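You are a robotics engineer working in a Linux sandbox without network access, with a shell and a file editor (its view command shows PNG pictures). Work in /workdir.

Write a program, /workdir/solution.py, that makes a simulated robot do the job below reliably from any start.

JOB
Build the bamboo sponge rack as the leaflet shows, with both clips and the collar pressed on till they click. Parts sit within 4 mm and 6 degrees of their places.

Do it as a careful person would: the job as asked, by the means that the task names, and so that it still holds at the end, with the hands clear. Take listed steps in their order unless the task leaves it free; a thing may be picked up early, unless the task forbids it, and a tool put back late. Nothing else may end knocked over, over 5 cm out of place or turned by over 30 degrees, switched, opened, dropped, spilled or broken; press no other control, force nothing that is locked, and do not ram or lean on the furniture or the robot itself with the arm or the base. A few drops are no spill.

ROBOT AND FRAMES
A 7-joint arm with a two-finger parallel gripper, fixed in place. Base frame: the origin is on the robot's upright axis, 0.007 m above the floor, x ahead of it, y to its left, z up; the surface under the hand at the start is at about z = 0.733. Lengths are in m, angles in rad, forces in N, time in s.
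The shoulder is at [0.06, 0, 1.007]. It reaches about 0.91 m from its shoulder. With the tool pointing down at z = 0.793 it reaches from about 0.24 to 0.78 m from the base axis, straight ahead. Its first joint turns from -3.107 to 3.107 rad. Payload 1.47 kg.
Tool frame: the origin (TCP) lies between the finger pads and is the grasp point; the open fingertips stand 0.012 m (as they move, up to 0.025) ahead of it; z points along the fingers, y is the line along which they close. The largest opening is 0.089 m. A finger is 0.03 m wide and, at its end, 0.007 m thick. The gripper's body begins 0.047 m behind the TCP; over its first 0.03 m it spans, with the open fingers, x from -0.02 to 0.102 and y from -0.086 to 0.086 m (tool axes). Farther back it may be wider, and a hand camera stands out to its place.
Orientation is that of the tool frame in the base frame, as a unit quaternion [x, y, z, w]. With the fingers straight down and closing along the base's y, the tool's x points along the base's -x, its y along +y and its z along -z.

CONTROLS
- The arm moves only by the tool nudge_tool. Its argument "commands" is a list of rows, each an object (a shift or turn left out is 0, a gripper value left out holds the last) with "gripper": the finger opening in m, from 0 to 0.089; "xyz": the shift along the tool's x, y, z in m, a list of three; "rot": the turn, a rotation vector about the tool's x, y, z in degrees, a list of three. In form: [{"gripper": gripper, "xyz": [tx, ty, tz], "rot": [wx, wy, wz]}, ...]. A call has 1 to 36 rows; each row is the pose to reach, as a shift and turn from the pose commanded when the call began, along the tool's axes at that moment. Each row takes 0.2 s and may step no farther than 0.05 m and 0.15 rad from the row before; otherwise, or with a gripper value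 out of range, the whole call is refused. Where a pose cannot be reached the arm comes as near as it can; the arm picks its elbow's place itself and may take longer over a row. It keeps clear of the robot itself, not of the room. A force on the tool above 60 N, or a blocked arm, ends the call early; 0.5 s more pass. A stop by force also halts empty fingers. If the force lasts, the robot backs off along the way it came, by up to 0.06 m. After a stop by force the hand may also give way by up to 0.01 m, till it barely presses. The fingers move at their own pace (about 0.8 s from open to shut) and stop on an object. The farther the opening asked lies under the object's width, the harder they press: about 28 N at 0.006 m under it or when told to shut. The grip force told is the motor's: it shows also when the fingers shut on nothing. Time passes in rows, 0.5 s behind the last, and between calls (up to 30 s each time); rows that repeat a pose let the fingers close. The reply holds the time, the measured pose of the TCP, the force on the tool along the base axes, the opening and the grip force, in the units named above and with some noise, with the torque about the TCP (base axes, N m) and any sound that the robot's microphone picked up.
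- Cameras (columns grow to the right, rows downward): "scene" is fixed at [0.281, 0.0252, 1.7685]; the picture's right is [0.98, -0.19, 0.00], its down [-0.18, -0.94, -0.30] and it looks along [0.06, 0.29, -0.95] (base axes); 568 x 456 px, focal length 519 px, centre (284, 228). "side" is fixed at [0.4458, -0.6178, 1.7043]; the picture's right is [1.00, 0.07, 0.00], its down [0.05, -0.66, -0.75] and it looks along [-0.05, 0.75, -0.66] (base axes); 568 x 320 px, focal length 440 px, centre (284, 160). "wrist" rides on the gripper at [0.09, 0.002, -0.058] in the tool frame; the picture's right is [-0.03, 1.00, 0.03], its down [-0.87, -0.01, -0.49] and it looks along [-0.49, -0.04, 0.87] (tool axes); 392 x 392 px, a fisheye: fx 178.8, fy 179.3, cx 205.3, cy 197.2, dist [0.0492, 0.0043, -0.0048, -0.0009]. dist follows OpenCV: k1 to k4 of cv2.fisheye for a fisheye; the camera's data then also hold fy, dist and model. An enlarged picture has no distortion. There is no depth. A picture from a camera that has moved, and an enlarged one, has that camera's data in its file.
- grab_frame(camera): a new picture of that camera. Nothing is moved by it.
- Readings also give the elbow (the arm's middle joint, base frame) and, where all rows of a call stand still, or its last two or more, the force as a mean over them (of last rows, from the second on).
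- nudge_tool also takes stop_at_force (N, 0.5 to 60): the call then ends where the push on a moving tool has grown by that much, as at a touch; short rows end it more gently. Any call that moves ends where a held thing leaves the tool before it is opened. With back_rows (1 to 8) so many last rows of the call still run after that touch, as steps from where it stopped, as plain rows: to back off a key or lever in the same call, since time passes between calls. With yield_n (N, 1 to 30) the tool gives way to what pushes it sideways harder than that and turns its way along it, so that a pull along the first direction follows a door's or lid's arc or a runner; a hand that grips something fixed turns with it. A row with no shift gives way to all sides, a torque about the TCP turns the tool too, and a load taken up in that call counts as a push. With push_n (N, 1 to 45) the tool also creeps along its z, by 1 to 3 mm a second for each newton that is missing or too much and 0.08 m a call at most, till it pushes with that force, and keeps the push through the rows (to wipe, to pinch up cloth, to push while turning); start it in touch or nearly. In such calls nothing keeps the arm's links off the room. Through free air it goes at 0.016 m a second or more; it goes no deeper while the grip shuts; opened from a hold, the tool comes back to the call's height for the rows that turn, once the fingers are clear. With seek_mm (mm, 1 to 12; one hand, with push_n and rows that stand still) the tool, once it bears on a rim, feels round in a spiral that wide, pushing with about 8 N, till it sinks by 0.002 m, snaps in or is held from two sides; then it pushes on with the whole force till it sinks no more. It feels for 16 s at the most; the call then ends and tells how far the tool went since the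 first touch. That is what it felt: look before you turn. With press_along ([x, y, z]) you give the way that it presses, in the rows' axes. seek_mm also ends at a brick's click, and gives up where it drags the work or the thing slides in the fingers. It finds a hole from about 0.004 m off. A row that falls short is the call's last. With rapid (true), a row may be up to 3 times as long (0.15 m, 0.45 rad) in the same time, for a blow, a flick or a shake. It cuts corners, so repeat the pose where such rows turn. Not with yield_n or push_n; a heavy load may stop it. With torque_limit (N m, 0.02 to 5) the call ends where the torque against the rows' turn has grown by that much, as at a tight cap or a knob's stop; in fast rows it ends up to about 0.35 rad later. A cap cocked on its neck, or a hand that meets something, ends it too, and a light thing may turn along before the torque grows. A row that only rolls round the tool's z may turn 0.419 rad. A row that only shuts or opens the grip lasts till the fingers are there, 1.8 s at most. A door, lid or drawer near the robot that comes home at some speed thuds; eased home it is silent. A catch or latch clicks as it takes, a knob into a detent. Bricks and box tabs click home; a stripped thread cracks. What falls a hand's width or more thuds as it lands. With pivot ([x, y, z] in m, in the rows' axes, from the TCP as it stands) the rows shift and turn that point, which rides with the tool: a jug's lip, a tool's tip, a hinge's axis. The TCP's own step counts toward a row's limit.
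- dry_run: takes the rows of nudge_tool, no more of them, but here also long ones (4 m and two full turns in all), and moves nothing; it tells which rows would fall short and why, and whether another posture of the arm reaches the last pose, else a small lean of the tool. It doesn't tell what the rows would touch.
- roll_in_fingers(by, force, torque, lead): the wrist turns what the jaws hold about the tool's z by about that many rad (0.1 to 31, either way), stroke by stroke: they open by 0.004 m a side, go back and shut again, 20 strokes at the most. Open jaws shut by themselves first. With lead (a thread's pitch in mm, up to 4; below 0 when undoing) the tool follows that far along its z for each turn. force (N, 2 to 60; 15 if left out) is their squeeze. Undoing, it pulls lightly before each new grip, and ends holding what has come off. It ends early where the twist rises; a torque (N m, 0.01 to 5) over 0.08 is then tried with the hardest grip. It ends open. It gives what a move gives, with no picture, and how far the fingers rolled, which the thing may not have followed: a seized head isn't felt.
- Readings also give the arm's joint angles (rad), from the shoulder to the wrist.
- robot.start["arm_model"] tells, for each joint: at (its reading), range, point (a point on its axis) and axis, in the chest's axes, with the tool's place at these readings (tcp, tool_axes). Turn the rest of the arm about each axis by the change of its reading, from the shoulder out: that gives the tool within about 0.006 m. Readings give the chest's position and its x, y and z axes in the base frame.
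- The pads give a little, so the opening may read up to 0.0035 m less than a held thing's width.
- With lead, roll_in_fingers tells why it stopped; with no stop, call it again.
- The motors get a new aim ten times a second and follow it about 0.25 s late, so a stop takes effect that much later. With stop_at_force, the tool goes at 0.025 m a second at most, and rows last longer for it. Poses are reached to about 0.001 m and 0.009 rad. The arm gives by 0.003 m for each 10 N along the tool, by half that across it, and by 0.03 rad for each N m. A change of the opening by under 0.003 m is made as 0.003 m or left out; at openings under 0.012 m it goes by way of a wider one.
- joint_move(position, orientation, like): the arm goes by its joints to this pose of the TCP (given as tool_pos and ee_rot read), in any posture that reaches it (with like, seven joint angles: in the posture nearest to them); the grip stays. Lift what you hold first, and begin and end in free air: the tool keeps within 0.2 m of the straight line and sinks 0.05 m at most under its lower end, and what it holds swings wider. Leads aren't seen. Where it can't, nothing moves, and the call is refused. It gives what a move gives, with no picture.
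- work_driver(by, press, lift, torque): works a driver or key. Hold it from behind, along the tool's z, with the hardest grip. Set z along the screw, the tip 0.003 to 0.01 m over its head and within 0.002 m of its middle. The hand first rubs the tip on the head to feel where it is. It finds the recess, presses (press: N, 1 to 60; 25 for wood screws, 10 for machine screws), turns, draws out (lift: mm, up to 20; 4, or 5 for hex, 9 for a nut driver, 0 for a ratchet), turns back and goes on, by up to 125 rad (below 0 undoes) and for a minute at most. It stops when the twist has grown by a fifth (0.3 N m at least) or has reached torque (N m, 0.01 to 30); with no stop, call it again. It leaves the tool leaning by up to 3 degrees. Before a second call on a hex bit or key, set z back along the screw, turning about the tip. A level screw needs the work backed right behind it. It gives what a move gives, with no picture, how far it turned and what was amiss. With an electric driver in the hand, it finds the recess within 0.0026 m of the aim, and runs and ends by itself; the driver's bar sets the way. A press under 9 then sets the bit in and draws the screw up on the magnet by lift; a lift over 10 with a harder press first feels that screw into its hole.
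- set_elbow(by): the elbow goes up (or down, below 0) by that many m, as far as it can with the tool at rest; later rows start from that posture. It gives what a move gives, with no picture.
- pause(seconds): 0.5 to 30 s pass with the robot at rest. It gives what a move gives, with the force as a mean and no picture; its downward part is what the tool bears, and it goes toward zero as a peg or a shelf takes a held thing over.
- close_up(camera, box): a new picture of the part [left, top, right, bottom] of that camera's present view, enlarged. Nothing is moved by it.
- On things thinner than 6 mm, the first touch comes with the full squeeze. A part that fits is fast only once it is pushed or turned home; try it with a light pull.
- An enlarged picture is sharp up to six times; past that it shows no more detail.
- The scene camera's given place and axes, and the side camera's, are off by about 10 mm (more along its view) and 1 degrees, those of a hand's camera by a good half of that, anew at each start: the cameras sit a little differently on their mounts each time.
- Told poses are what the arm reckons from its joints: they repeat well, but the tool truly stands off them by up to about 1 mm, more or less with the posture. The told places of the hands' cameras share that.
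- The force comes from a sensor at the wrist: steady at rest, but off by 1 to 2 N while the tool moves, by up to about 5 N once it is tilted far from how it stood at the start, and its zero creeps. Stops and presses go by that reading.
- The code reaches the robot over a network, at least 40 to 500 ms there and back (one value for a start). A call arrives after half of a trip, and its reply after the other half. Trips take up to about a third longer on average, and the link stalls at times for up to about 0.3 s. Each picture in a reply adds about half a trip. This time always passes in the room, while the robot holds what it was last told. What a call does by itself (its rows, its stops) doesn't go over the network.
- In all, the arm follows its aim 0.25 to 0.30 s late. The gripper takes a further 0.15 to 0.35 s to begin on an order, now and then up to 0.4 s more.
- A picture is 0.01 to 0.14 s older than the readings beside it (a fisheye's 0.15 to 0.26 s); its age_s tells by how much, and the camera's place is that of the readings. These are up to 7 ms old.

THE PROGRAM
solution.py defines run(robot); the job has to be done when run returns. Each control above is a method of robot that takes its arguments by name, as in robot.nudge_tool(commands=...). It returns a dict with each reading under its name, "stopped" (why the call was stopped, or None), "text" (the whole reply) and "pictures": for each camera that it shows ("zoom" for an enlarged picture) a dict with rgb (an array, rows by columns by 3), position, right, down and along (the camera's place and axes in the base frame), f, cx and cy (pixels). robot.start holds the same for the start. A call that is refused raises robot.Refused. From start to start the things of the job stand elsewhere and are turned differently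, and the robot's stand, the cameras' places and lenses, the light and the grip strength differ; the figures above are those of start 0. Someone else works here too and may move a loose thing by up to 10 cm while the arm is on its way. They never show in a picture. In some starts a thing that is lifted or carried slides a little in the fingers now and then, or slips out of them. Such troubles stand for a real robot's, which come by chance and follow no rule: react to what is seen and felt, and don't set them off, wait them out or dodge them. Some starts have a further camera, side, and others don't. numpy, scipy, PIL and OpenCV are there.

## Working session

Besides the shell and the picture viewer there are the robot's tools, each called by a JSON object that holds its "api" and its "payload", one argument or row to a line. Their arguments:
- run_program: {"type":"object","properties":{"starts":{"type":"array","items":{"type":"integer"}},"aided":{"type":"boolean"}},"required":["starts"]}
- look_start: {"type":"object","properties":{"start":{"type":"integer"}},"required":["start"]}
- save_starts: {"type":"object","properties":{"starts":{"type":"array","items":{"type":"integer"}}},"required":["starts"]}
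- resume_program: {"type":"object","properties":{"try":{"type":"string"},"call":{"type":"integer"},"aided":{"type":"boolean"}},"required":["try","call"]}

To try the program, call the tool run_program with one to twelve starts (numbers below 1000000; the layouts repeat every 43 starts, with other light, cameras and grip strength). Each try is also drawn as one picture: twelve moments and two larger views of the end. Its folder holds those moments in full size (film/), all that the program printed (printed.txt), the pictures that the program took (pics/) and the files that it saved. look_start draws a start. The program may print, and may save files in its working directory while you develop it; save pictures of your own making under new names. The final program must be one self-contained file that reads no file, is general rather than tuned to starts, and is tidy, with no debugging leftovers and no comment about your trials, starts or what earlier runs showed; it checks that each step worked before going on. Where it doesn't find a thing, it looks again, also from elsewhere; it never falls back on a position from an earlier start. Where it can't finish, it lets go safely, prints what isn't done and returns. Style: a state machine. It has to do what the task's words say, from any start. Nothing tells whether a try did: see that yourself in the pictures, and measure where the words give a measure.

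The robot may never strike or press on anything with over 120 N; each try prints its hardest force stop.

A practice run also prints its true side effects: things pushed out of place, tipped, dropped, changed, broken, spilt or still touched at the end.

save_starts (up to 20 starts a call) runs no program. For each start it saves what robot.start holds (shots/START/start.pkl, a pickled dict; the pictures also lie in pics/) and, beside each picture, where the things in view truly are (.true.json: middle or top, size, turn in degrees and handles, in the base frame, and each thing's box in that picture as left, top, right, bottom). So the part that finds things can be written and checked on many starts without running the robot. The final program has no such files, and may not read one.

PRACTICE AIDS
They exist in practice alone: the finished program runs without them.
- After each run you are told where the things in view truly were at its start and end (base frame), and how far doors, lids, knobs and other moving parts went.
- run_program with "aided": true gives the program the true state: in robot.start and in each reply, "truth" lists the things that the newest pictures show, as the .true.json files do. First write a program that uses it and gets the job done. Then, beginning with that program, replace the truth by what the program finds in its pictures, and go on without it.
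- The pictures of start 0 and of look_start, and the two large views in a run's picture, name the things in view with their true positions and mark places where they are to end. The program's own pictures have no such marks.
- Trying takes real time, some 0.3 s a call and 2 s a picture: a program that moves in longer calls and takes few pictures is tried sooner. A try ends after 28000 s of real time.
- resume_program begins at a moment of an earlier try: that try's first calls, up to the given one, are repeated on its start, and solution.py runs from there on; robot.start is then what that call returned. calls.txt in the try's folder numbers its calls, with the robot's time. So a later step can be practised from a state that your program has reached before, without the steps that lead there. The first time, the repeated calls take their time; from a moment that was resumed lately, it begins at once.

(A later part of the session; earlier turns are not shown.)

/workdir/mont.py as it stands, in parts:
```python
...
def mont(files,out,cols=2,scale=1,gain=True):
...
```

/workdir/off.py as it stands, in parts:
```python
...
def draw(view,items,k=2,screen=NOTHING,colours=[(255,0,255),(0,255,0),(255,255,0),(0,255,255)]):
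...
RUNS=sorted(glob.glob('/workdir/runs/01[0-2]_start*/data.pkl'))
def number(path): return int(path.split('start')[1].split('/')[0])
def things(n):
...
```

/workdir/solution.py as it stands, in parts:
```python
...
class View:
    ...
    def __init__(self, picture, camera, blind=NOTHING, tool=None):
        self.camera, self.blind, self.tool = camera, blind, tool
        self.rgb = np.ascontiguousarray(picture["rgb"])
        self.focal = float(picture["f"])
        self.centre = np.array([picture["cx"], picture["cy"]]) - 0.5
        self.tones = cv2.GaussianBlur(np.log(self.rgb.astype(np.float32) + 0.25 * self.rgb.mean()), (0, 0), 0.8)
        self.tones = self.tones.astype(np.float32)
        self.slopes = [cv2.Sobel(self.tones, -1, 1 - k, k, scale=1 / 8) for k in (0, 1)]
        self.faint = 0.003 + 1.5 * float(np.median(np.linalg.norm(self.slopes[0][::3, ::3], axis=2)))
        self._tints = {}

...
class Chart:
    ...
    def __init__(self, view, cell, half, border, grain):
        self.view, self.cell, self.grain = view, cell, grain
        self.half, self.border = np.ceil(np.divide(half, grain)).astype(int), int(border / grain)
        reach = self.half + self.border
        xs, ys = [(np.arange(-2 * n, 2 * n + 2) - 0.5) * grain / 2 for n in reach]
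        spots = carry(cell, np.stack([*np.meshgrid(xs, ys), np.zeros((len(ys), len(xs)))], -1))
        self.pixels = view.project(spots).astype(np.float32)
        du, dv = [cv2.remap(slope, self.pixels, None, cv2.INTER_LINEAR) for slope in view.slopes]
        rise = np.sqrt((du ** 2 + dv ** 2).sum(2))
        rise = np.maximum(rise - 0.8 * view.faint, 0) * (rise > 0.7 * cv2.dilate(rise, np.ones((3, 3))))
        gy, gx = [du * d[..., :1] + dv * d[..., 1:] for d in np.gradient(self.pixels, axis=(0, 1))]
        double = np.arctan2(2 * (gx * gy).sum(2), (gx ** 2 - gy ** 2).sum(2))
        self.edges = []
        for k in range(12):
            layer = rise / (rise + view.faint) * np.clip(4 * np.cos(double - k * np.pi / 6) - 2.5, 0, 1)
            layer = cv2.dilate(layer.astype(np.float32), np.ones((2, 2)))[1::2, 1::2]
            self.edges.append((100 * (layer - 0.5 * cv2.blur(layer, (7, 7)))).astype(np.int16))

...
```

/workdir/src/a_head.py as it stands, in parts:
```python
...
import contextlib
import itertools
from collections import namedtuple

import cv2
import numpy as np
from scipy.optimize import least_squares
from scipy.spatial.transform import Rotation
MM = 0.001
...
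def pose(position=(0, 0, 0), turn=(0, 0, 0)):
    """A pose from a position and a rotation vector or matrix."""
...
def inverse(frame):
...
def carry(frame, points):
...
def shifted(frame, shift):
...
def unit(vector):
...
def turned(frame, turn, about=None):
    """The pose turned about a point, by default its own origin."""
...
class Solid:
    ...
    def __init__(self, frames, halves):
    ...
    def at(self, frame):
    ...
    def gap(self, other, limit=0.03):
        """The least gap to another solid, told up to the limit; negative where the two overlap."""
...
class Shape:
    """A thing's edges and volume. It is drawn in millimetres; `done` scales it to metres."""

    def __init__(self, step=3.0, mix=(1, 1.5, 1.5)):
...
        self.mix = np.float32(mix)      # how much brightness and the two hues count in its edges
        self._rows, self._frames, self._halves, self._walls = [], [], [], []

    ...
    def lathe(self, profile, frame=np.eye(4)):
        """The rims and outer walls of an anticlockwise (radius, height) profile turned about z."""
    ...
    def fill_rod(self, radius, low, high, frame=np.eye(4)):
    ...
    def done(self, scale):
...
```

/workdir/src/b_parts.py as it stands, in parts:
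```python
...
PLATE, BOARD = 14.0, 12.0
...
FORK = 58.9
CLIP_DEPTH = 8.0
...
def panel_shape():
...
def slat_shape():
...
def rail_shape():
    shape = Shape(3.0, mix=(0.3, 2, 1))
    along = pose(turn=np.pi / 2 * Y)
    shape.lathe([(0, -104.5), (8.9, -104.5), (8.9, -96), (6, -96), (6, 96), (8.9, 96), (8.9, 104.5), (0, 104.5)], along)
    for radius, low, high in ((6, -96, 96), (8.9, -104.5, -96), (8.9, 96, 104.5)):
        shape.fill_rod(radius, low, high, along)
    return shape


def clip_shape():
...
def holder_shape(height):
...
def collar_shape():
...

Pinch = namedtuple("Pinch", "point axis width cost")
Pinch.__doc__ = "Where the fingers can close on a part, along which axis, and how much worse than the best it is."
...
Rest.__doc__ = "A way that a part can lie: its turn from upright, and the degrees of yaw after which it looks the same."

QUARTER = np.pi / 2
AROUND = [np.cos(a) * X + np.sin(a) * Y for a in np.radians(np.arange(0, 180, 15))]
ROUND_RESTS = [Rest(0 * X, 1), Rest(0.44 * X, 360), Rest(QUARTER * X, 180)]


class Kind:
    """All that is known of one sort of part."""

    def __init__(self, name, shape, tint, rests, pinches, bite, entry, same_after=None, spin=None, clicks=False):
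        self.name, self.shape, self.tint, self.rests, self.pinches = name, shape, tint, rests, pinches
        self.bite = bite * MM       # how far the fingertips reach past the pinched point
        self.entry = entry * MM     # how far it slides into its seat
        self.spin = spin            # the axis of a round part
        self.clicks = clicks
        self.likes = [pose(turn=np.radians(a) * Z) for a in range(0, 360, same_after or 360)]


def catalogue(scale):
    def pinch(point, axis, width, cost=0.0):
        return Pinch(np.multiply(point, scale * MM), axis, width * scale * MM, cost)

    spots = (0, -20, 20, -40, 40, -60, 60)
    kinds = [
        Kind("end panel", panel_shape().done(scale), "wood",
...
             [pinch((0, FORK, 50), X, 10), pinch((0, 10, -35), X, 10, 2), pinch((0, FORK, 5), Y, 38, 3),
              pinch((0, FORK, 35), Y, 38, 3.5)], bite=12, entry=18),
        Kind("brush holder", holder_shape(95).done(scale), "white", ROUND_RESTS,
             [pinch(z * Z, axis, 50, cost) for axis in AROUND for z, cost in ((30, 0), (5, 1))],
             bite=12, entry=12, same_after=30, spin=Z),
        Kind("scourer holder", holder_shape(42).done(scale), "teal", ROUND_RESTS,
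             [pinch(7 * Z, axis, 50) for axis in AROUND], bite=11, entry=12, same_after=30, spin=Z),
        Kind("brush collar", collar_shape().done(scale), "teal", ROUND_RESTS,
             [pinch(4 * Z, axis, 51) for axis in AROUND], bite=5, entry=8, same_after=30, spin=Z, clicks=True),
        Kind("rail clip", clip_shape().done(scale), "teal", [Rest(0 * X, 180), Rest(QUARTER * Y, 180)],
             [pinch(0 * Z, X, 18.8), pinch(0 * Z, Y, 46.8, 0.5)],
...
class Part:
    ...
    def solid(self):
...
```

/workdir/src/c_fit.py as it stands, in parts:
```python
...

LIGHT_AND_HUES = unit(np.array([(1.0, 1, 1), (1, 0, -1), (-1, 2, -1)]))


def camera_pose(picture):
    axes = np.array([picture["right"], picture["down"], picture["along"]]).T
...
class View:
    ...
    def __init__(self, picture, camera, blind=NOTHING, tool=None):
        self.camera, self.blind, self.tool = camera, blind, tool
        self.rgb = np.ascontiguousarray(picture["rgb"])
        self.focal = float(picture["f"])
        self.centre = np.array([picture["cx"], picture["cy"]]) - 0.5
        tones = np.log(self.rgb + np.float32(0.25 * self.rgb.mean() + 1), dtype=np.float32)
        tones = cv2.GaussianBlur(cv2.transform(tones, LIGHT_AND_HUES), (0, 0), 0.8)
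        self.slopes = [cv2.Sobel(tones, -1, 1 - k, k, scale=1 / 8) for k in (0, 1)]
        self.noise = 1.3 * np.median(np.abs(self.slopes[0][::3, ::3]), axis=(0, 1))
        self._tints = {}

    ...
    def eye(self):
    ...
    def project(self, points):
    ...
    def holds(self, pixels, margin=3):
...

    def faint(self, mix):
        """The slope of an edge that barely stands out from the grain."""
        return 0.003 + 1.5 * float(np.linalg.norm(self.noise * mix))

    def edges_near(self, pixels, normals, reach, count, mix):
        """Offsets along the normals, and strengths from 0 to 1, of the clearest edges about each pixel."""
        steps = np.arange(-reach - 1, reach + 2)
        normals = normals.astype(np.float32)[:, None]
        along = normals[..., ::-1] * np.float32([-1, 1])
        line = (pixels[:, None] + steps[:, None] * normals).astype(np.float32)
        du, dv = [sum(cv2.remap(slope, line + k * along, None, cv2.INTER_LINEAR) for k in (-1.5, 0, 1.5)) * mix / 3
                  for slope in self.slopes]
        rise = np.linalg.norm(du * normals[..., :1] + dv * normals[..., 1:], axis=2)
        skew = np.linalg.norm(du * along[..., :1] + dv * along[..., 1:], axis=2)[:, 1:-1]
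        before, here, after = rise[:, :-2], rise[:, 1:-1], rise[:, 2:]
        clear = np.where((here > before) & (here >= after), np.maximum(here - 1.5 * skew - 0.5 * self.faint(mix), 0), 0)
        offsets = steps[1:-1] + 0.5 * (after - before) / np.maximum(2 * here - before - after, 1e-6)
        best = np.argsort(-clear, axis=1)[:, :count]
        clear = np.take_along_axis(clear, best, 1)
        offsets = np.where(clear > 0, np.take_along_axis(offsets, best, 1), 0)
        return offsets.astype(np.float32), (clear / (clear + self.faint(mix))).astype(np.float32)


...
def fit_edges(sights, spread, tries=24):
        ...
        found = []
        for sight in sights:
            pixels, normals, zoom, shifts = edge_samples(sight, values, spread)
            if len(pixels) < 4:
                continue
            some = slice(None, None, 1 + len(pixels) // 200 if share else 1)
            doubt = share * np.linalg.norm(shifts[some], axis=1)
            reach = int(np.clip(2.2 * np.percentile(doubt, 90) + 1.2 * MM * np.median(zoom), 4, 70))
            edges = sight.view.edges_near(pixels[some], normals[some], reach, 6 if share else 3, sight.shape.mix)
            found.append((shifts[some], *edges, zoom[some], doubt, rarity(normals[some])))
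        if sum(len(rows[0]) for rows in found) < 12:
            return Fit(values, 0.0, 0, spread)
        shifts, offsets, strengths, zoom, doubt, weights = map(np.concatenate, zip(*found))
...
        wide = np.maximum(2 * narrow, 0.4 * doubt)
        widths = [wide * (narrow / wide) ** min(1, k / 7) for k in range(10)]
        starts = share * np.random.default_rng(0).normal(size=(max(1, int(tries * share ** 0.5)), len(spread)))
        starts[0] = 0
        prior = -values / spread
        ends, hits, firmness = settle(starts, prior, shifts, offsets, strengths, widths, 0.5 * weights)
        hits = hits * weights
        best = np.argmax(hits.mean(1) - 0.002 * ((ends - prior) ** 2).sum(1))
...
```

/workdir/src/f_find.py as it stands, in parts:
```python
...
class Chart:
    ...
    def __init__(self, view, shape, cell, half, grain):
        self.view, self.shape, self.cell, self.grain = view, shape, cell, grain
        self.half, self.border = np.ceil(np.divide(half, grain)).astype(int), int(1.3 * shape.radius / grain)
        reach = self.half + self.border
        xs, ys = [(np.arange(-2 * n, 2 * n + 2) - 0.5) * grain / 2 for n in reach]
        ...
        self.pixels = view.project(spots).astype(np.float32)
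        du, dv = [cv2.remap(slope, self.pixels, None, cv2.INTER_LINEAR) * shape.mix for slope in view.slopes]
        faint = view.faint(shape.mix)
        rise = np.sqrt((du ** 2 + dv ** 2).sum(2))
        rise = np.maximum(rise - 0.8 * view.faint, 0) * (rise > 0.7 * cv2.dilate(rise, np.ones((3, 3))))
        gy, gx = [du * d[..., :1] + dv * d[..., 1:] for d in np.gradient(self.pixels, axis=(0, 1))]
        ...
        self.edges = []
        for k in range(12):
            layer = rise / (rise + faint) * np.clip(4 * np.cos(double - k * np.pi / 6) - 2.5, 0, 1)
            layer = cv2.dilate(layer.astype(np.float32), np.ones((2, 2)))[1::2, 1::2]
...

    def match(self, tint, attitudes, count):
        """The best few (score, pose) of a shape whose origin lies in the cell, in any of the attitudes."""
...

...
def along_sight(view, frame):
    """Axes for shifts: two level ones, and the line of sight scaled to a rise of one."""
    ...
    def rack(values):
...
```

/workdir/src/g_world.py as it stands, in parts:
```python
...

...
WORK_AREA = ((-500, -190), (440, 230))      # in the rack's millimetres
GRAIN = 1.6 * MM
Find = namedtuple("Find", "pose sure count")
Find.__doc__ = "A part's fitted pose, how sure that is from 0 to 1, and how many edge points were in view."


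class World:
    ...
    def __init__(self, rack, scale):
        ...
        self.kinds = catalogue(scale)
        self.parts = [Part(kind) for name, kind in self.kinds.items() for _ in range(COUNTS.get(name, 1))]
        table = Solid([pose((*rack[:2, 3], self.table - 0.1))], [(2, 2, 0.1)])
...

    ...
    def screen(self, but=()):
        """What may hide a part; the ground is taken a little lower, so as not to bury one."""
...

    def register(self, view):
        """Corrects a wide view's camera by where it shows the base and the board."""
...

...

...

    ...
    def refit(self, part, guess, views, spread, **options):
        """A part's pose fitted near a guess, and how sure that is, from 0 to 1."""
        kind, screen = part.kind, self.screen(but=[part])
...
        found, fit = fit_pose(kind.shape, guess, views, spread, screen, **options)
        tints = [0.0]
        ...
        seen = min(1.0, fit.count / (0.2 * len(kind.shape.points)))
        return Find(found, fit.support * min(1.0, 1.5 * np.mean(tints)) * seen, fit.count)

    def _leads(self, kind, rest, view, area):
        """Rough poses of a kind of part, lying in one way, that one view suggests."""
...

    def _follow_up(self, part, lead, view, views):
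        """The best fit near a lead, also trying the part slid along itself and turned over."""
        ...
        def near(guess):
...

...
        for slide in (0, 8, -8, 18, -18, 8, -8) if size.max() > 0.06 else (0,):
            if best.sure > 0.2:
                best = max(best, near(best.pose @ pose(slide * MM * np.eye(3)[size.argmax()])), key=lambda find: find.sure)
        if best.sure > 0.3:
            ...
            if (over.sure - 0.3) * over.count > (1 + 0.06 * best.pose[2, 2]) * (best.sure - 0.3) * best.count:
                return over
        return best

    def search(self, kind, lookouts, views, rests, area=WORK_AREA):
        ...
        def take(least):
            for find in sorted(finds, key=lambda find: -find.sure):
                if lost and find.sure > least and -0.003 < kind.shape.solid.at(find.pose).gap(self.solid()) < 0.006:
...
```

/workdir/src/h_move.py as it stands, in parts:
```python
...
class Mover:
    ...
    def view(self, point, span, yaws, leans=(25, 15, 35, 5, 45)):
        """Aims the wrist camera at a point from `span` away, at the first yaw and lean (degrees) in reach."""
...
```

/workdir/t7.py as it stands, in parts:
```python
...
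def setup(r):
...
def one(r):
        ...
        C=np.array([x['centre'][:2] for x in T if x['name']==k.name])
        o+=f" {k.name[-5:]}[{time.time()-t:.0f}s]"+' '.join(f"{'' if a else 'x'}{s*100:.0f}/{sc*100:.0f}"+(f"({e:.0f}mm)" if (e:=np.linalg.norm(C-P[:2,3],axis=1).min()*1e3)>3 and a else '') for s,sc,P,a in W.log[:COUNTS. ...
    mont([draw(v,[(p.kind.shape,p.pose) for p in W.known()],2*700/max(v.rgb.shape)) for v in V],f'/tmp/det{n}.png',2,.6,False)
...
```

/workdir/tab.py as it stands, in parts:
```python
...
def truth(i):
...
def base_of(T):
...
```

```bash
cd /workdir && sed -i 's/narrow = np.maximum(0.7, 0.25 \* MM \* zoom)/narrow = np.maximum(0.7, 0.25 * MM * zoom) * sights[0].shape.softness/' src/c_fit.py && sed -i 's/^        self.step = step$/        self.step = step; self.softness = 1/' src/a_head.py && cat > t9.py <<'EOF'
from t7 import *
OPT=[((1,1,1),1,6),((1,1,1),1,5.6),((1,1,1),1,6.3),((1,1,1),1.8,6),((1,3,1),1.8,6),((.3,2,1),1.8,6),((.05,2,1),2.5,6)]
def rs(r):
    shape = Shape(3.0); along = pose(turn=np.pi / 2 * Y)
    shape.lathe([(0, -104.5), (r+2.9, -104.5), (r+2.9, -96), (r, -96), (r, 96), (r+2.9, 96), (r+2.9, 104.5), (0, 104.5)], along)
    for radius, low, high in ((r, -96, 96), (r+2.9, -104.5, -96), (r+2.9, 96, 104.5)): shape.fill_rod(radius, low, high, along)
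    return shape
def two(r):
    n=number(r); D,W,V,F=setup(r); name='cloth rail'
    k=W.kinds[name]; p=[p for p in W.parts if p.kind is k][0]; t=[t for t in things(n) if t['name']==name][0]; P=pose(t['centre'],np.radians(t['yaw'])*Z); row=[]
    b=tab.base_of(things(n)); P[:2,3]+=W.rack[:2,3]-b['centre'][:2]
    for m,soft,r in OPT:
        k.shape=rs(r).done(W.scale); k.shape.mix=np.float32(m); k.shape.softness=soft
        f,sure,_=max([W.refit(p,P@pose(turn=a*Y),V,[.002]*3+[.02]*3,tries=60) for a in (0,-.07,.07)],key=lambda x:x.sure); row.append((sure,abs((inverse(P)@f)[1,3]*1e3),abs(k.shape.solid.at(f).gap(W.ground)*1e3)))
    return row
if __name__=='__main__':
    from multiprocessing import Pool
    with Pool(2) as p: O=np.array(p.map(two,RUNS))
    print(O[...,1].T.round(1)); print(O.mean(0).T); print(O.min(0)[:,0])
EOF
time python3 t9.py
```

```text
[[0.  2.3 1.3 0.7 0.  0.1 0.3 0.4 0.4 0.9 0.3 0.9 1.8 0.5]
 [0.3 1.9 1.9 0.9 0.3 0.6 0.8 0.8 0.3 0.7 0.5 0.8 1.5 0.3]
 [0.2 2.4 1.1 0.6 0.2 0.  0.5 0.1 0.2 0.7 0.3 1.1 2.  0.6]
 [0.1 2.2 1.2 0.9 0.2 0.1 0.3 0.6 0.2 0.7 0.4 0.9 1.7 0.5]
 [0.3 2.1 1.2 0.7 0.2 0.3 0.1 0.5 0.3 0.7 0.3 0.7 2.9 0.3]
 [0.7 2.  1.3 0.8 0.3 0.3 0.3 0.3 0.5 0.9 0.6 0.6 1.7 0.2]
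 [0.3 1.2 1.  1.7 0.2 0.6 0.1 0.2 0.1 1.2 0.9 0.3 1.4 0.3]]
[[0.5  0.43 0.45 0.58 0.55 0.48 0.34]
 [0.7  0.84 0.7  0.71 0.77 0.75 0.66]
 [1.84 2.   2.68 1.42 1.84 2.36 2.59]]
[0.35 0.31 0.33 0.45 0.35 0.31 0.21]
real	0m17.950s
user	0m25.571s
sys	0m1.040s
```

```bash
cd /workdir && python3 - <<'EOF'
p='src/c_fit.py'; s=open(p).read()
s=s.replace("LIGHT_AND_HUES = unit(np.array([(1.0, 1, 1), (1, 0, -1), (-1, 2, -1)]))\n\n\n","").replace("cv2.transform(tones, LIGHT_AND_HUES)","tones")
s=s.replace("        self.noise = 1.3 * np.median(np.abs(self.slopes[0][::3, ::3]), axis=(0, 1))","        self.faint = 0.003 + 1.5 * float(np.median(np.linalg.norm(self.slopes[0][::3, ::3], axis=2)))")
a=s.index("    def faint("); b=s.index("    def edges_near"); s=s[:a]+s[b:]
s=s.replace(", count, mix)",", count)").replace(" * mix / 3"," / 3").replace("self.faint(mix)","self.faint").replace(", sight.shape.mix)",")")
open(p,'w').write(s)
p='src/a_head.py'; s=open(p).read()
a=s.index("    def __init__(self, step=3.0, mix"); b=s.index("        self._rows, self._frames")
s=s[:a]+'''    def __init__(self, step=3.0, softness=1.0):
        self.step, self.softness = step, softness       # the spacing of its edge points; how vague its edges look
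'''+s[b:]
open(p,'w').write(s)
p='src/b_parts.py'; s=open(p).read(); open(p,'w').write(s.replace("mix=(0.3, 2, 1)","softness=1.8"))
p='src/f_find.py'; s=open(p).read()
s=s.replace(" * shape.mix for slope in view.slopes]\n        faint = view.faint(shape.mix)"," for slope in view.slopes]").replace("0.8 * faint","0.8 * view.faint").replace("rise + faint","rise + view.faint")
open(p,'w').write(s)
EOF
grep -n "faint" src/f_find.py; time python3 t7.py
```

```text
15:        rise = np.maximum(rise - 0.8 * view.faint, 0) * (rise > 0.7 * cv2.dilate(rise, np.ones((3, 3))))
20:            layer = rise / (rise + view.faint) * np.clip(4 * np.cos(double - k * np.pi / 6) - 2.5, 0, 1)
0 panel[4s]60/1 60/2 older[1s]77/1 older[1s]73/1 ollar[0s]73/1  clip[1s]71/1 78/2 slat[11s]69/1 65/10 73/13 69/15  rail[16s]46/24
2 panel[4s]53/1 56/2 older[1s]74/1 older[0s]67/1 ollar[6s]  clip[5s]74/1 52/35 slat[4s]64/4 69/5 68/7 64/8  rail[2s]56/1
5 panel[9s]64/1 66/10 older[1s]76/1 older[1s]65/1 ollar[0s]73/1  clip[1s]65/1 66/2 slat[4s]78/1 79/3 74/4 74/5  rail[2s]68/1
10 panel[9s]63/1 older[1s]87/1 older[1s]81/1 ollar[1s]79/1  clip[1s]76/1 64/2 slat[8s]75/3(3mm) 67/4(4mm) 74/11(3mm) 74/12  rail[3s]70/1(4mm)
13 panel[5s]57/1 55/8 older[0s]69/1 older[1s]76/1 ollar[0s]78/1  clip[1s]72/1 74/2 slat[6s]74/1 72/2 73/5 67/6  rail[19s]49/24
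15 panel[7s]58/4 61/10 older[1s]71/1 older[1s]77/1 ollar[1s]80/1  clip[2s]77/1 62/2 slat[6s]75/1 80/2 72/3 67/5  rail[2s]66/2
17 panel[5s]61/1 69/2 older[1s]82/1 older[1s]64/1 ollar[0s]83/1  clip[4s]52/14 46/14 slat[3s]73/1 75/2 73/3 76/4  rail[2s]65/1
18 panel[5s]57/2 55/4 older[1s]70/1 older[0s]76/1 ollar[0s]79/1  clip[2s]59/1 77/4 slat[7s]69/1 69/3 70/10 67/11  rail[2s]59/1
44 panel[7s]61/3 60/10 older[1s]75/1 older[1s]64/1 ollar[0s]66/1  clip[1s]67/1 71/2 slat[4s]67/1 61/2 69/4 73/6  rail[7s]56/10
47 panel[4s]64/1 61/2 older[1s]75/1 older[0s]70/1 ollar[0s]71/1  clip[1s]57/1 54/2 slat[8s]70/1 66/4 72/5 67/15  rail[2s]62/1
49 panel[8s]58/11 53/16 older[1s]70/1 older[0s]70/1 ollar[0s]77/1  clip[1s]65/1 71/2 slat[8s]66/1 71/3 66/4 68/15  rail[3s]58/3
57 panel[7s]59/1 57/10 older[1s]81/1 older[1s]65/1 ollar[0s]75/1  clip[1s]70/1 60/2 slat[4s]60/2 71/3 70/4 63/6  rail[14s]
59 panel[6s]69/4 66/11 older[1s]85/1 older[0s]72/1 ollar[0s]76/1  clip[3s]68/2 53/16 slat[21s]73/1 72/11 55/13 66/36  rail[17s]
8 panel[9s]61/9 66/10 older[1s]87/1 older[0s]75/1 ollar[0s]78/1  clip[1s]61/1 62/2 slat[13s]82/1 74/2 79/9 77/19  rail[13s]
real	3m20.678s
user	6m4.013s
sys	0m3.839s
```

```bash
cd /workdir && python3 - <<'EOF'
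p='src/a_head.py'; s=open(p).read(); open(p,'w').write(s.replace("import least_squares","import least_squares, linprog"))
p='src/g_world.py'; s=open(p).read()
s=s.replace('''    def register(self''','''    def floor(self, points):
        """The height of the table, the board or the base's plate under each point."""
        x, y, _ = carry(inverse(self.rack), points).T / (self.scale * MM)
        on_board, on_base = (np.abs(x) < 389) & (np.abs(y - 9.5) < 149), (np.abs(x) < 150) & (np.abs(y) < 86)
        return self.table + (BOARD * on_board + PLATE * on_base) * self.scale * MM

    def laid(self, kind, frame, sight=Z):
        """The pose in which a part comes to rest when it is let down along a line of sight."""
        for _ in range(3):
            points = carry(frame, np.concatenate([kind.shape.points, 0.97 * kind.shape.skin]))
            x, y, _ = (points - frame[:3, 3]).T
            rise, *tilt = linprog([1, 0, 0], np.c_[-np.ones(len(x)), -y, x], points[:, 2] - self.floor(points),
                                  bounds=[(None, None), (-0.2, 0.2), (-0.2, 0.2)]).x
            frame = shifted(turned(frame, (*tilt, 0)), rise * sight)
        return frame

    def register(self''')
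s=s.replace('''    def _leads(''','''    def grounded(self, part, find, views, shifts):
        """The find with the part at rest on the ground, unless the pictures speak against that."""
        rested = self.refit(part, self.laid(part.kind, find.pose, shifts[:, 2]), views,
                            [MM, MM, 0.3 * MM, 0.003, 0.003, 0.02], shifts=shifts, turns=np.eye(3))
        return rested._replace(sure=max(rested.sure, find.sure)) if rested.sure > 0.8 * find.sure else find

    def _leads(''')
s=s.replace('''        spread = np.array(spread, float)
        if kind.spin is not None:
            spread[3:] *= 1.001 - kind.spin
''','')
s=s.replace("return Find(found, ","return Find(kind.squared(found), ")
s=s.replace('''        best = near(lead)
''','''        best = max(near(lead), near(self.laid(part.kind, lead, along_sight(view, lead)[:, 2])), key=SURENESS)
''').replace("key=lambda find: find.sure)","key=SURENESS)").replace("key=lambda find: -find.sure)","key=SURENESS, reverse=True)")
s=s.replace('''                return over
        return best
''','''                best = over
            best = self.grounded(part, best, views, along_sight(view, best.pose))
        return best

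    def recheck(self, part, views):
        """Follows a loose part that the views should show, or notes that it is gone."""
        shifts = along_sight(views[0], part.pose)
        find = self.refit(part, part.pose, views, [1.2 * MM] * 3 + [0.015] * 3, shifts=shifts)
        if find.count > 0.2 * len(part.kind.shape.points):
            if find.sure > 0.5:
                find = self.grounded(part, find, views, shifts)
            else:
                find = self._follow_up(part, part.pose, views[0], views)
            part.pose = find.pose if find.sure > 0.33 else None
        return find
''')
s=s.replace('''were in view."
''','''were in view."
SURENESS = operator.attrgetter("sure")
''')
open(p,'w').write(s)
p='src/a_head.py'; s=open(p).read(); open(p,'w').write(s.replace("import itertools\n","import functools\nimport itertools\nimport operator\n"))
p='src/b_parts.py'; s=open(p).read()
a=s.index('Pinch = namedtuple')
s=s[:a]+'''Pinch = namedtuple("Pinch", "point axis width cost")
Pinch.__doc__ = "Where the fingers can close on a part, along which axis, and how much worse than the best it is."
Rest = namedtuple("Rest", "turn span", defaults=[360])
Rest.__doc__ = "A way that a part can lie: its turn from upright, and the degrees of yaw to try it in."

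QUARTER = np.pi / 2


def turns_about(axis, degrees):
    return [pose(turn=np.radians(angle) * axis) for angle in degrees]


@dataclass(eq=False)
class Kind:
    """All that is known of one sort of part."""
    name: str
    count: int
    shape: Shape
    tint: str
    rests: list             # the ways that it can lie, the usual two first
    pinches: list
    likes: list             # the turns after which it looks the same
    bite: float             # how far the fingertips reach past the pinched point
    entry: float            # how far it slides into its seat
    spin: np.ndarray = None     # the axis of a round part
    clicks: bool = False

    def squared(self, frame):
        """The pose with a round part spun so that its y lies level and its z points up if it can."""
        if self.spin is None:
            return frame
        y, across = frame[:3, 1], frame[:3, :3] @ np.cross(self.spin, Y)
        return frame @ pose(turn=np.arctan2(-y[2], across[2]) * self.spin)


def catalogue(scale):
    def pinch(point, axis, width, cost=0.0):
        return Pinch(np.multiply(point, scale * MM), axis, width * scale * MM, cost)

    spots = (0, -20, 20, -40, 40, -60, 60)
    around = [turn[:3, 1] for turn in turns_about(Z, range(0, 180, 15))]
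    rolls = turns_about(X, (0, -15, 15, -30, 30))
    end_for_end, any_way = turns_about(Z, (0, 180)), turns_about(Z, range(0, 360, 30))
    round_rests = [Rest(0 * X, 1), Rest(0.44 * X), Rest(QUARTER * X, 180)]
    kinds = [
        Kind("end panel", 2, panel_shape().done(scale), "wood",
             [Rest(0 * X, 180), Rest(np.pi * Z, 180), Rest(QUARTER * Y), Rest(-QUARTER * Y)],
             [pinch((0, FORK, 50), X, 10), pinch((0, 10, -35), X, 10, 3), pinch((0, FORK, 5), Y, 38, 3),
              pinch((0, FORK, 35), Y, 38, 3.5)], [pose()], bite=12 * MM, entry=18 * MM),
        Kind("brush holder", 1, holder_shape(95).done(scale), "white", round_rests,
             [pinch(z * Z, axis, 50, cost) for axis in around for z, cost in ((30, 0), (5, 1))],
             any_way, bite=12 * MM, entry=12 * MM, spin=Z),
        Kind("scourer holder", 1, holder_shape(42).done(scale), "teal", round_rests,
             [pinch(7 * Z, axis, 50) for axis in around], any_way, bite=11 * MM, entry=12 * MM, spin=Z),
        Kind("brush collar", 1, collar_shape().done(scale), "teal", round_rests,
             [pinch(4 * Z, axis, 51) for axis in around], any_way, bite=4 * MM, entry=8 * MM, spin=Z, clicks=True),
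        Kind("rail clip", 2, clip_shape().done(scale), "teal", [Rest(0 * X, 180), Rest(QUARTER * Y, 180)],
             [pinch(0 * Z, X, 18.8), pinch(0 * Z, Y, 46.8, 0.5)],
             end_for_end, bite=5 * MM, entry=CLIP_DEPTH * MM, clicks=True),
        Kind("slat", 4, slat_shape().done(scale), "wood", [Rest(0 * X, 180), Rest(QUARTER * X, 180)],
             [pinch((x, 0, 2), Y, 9, (x / 35) ** 2) for x in spots]
             + [pinch(x * X, Z, 22, 1 + (x / 80) ** 2) for x in spots], end_for_end, bite=7 * MM, entry=16 * MM),
        Kind("cloth rail", 1, rail_shape().done(scale), "metal", [Rest(0 * X, 180)],
             [pinch(x * X, roll[:3, 1], 12, (x / 25) ** 2) for x in spots for roll in rolls],
             [flip @ roll for flip in end_for_end for roll in rolls], bite=7 * MM, entry=21 * MM, spin=X),
    ]
    return {kind.name: kind for kind in kinds}


class Part:
    """One part, and where it was last seen; its pose is None while it is lost."""

    def __init__(self, kind):
        self.kind, self.pose = kind, None

    @property
    def solid(self):
        return self.kind.shape.solid.at(self.pose)


'''
open(p,'w').write(s)
p='src/a_head.py'; s=open(p).read(); open(p,'w').write(s.replace("import namedtuple\n","import namedtuple\nfrom dataclasses import dataclass\n"))
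p='src/g_world.py'; s=open(p).read()
s=s.replace('COUNTS = {"end panel": 2, "slat": 4, "rail clip": 2}\n','').replace("for name, kind in self.kinds.items() for _ in range(COUNTS.get(name, 1))","for kind in self.kinds.values() for _ in range(kind.count)")
open(p,'w').write(s)
p='t7.py'; s=open(p).read(); open(p,'w').write(s.replace("COUNTS.get(k.name,1)","k.count").replace('''{sc*100:.0f}"+''','''{sc*100:.0f}"+(f"T{np.degrees(np.arccos(P[2,2])):.0f}" if P[2,2]<.9995 else '')+'''))
EOF
time python3 t7.py 2 10 57 59 8 0 13 17
```

```text
0 panel[4s]60/1 60/2 older[1s]77/1 older[1s]73/1 ollar[0s]73/1  clip[1s]71/1 78/2 slat[8s]69/1 65/9T6 73/11 69/13  rail[17s]47/24
2 panel[4s]53/1 56/2 older[1s]75/1 older[1s]67/1 ollar[0s]67/1T26  clip[6s]74/1 52/27 slat[6s]64/4 69/5 68/7 64/8  rail[2s]57/1
10 panel[9s]63/1 older[1s]87/1 older[1s]81/1 ollar[0s]79/1  clip[1s]76/1 64/2 slat[8s]74/1 75/3(3mm) 67/4(4mm) 74/11(3mm)  rail[2s]70/1T2(4mm)
13 panel[6s]57/1 55/8 older[1s]69/1 older[1s]77/1 ollar[0s]78/1  clip[1s]72/1 74/2 slat[5s]74/1 72/2 73/5 67/6  rail[20s]49/24
17 panel[4s]61/1 69/2 older[1s]82/1 older[1s]68/1 ollar[0s]83/1  clip[6s]52/27T180 46/27T90 slat[4s]73/1 75/2 73/3 76/4  rail[2s]65/1
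57 panel[9s]59/1 57/10 older[1s]81/1 older[1s]65/1T17 ollar[0s]75/1  clip[1s]70/1 60/2 slat[4s]70/1 60/2 71/3 63/5  rail[2s]55/1
59 panel[4s]65/2 69/4 older[1s]85/1 older[1s]78/1 ollar[0s]76/1  clip[4s]67/2 53/13T73 slat[34s]73/1 73/7 55/12T90 66/36T90  rail[2s]53/1
8 panel[11s]61/9 66/10 older[1s]87/1 older[1s]75/1 ollar[1s]78/1  clip[1s]61/1 62/2 slat[18s]82/1 74/2 79/9 77/19  rail[2s]66/1
real	2m6.170s
user	3m46.614s
sys	0m2.932s
```

```bash
cd /workdir && cat > t8.py <<'EOF'
from t7 import *
ims=[]
for arg in sys.argv[1:]:
    n,name=arg.split(':'); n=int(n); r=[r for r in RUNS if number(r)==n][0]
    D,W,V,F=setup(r); T=tab.truth(n)[1]; name=[k for k in W.kinds if name in k][-1]; print([ (round(f.support,2),f.values*1e3) for f in F])
    k=W.kinds[name]; parts=[p for p in W.parts if p.kind is k]
    for t,p in zip([t for t in T if t['name']==name],parts):
        P=pose(t['centre'],np.radians(t['yaw'])*Z)
        f,sure,_=W.refit(p,P,V,[.0015]*3+[.02]*3)
        print(n,name,'from truth',round(sure,2),(inverse(P)@f)[:3,3]*1e3,[round(W.refit(p,f,[v],[.001]*3+[.02]*3).sure,2) for v in V])
        for v in V:
            u=v.project(f[:3,3])
            if v.holds(u): a=np.maximum(u-45,0).astype(int)*3; ims.append(draw(v,[(k.shape,f)],3,W.screen())[a[1]:a[1]+270,a[0]:a[0]+270])
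if ims: mont(ims,'/tmp/a.png',6,1,False)
EOF
python3 t8.py 17:clip 59:clip
```

```text
[(0.53, array([ 0.92, -1.39,  0.82, -1.6 , -0.8 ,  0.69])), (0.48, array([-1.34,  0.75,  2.08,  0.91,  3.74, -0.47])), (0.58, array([ 0.32,  1.13,  0.17,  2.76, -0.98,  0.19])), (0.47, array([ 1.91, -0.09,  0.29,  1.21, -4.69, -1.17]))]
17 rail clip from truth 0.51 [-1.02  1.96 -0.01] [0.62, np.float64(0.0), np.float64(0.43), np.float64(0.64)]
17 rail clip from truth 0.47 [ 1.29 -1.64 -0.4 ] [np.float64(0.48), np.float64(0.0), np.float64(0.25), np.float64(0.53)]
[(0.59, array([-1.15, -0.1 ,  0.92, -0.09,  0.93, -0.6 ])), (0.62, array([ 0.29, -0.26,  0.55,  1.32,  3.08,  1.08])), (0.67, array([-0.46,  1.01,  0.33,  2.86,  1.78,  0.56])), (0.58, array([-0.31,  1.37,  0.7 ,  2.51, -2.35, -1.45]))]
59 rail clip from truth 0.48 [-0.01  0.63 -0.06] [np.float64(0.59), np.float64(0.0), np.float64(0.5), np.float64(0.23)]
59 rail clip from truth 0.59 [ 0.82 -0.55  0.35] [np.float64(0.62), np.float64(0.0), np.float64(0.0), np.float64(0.56)]
```

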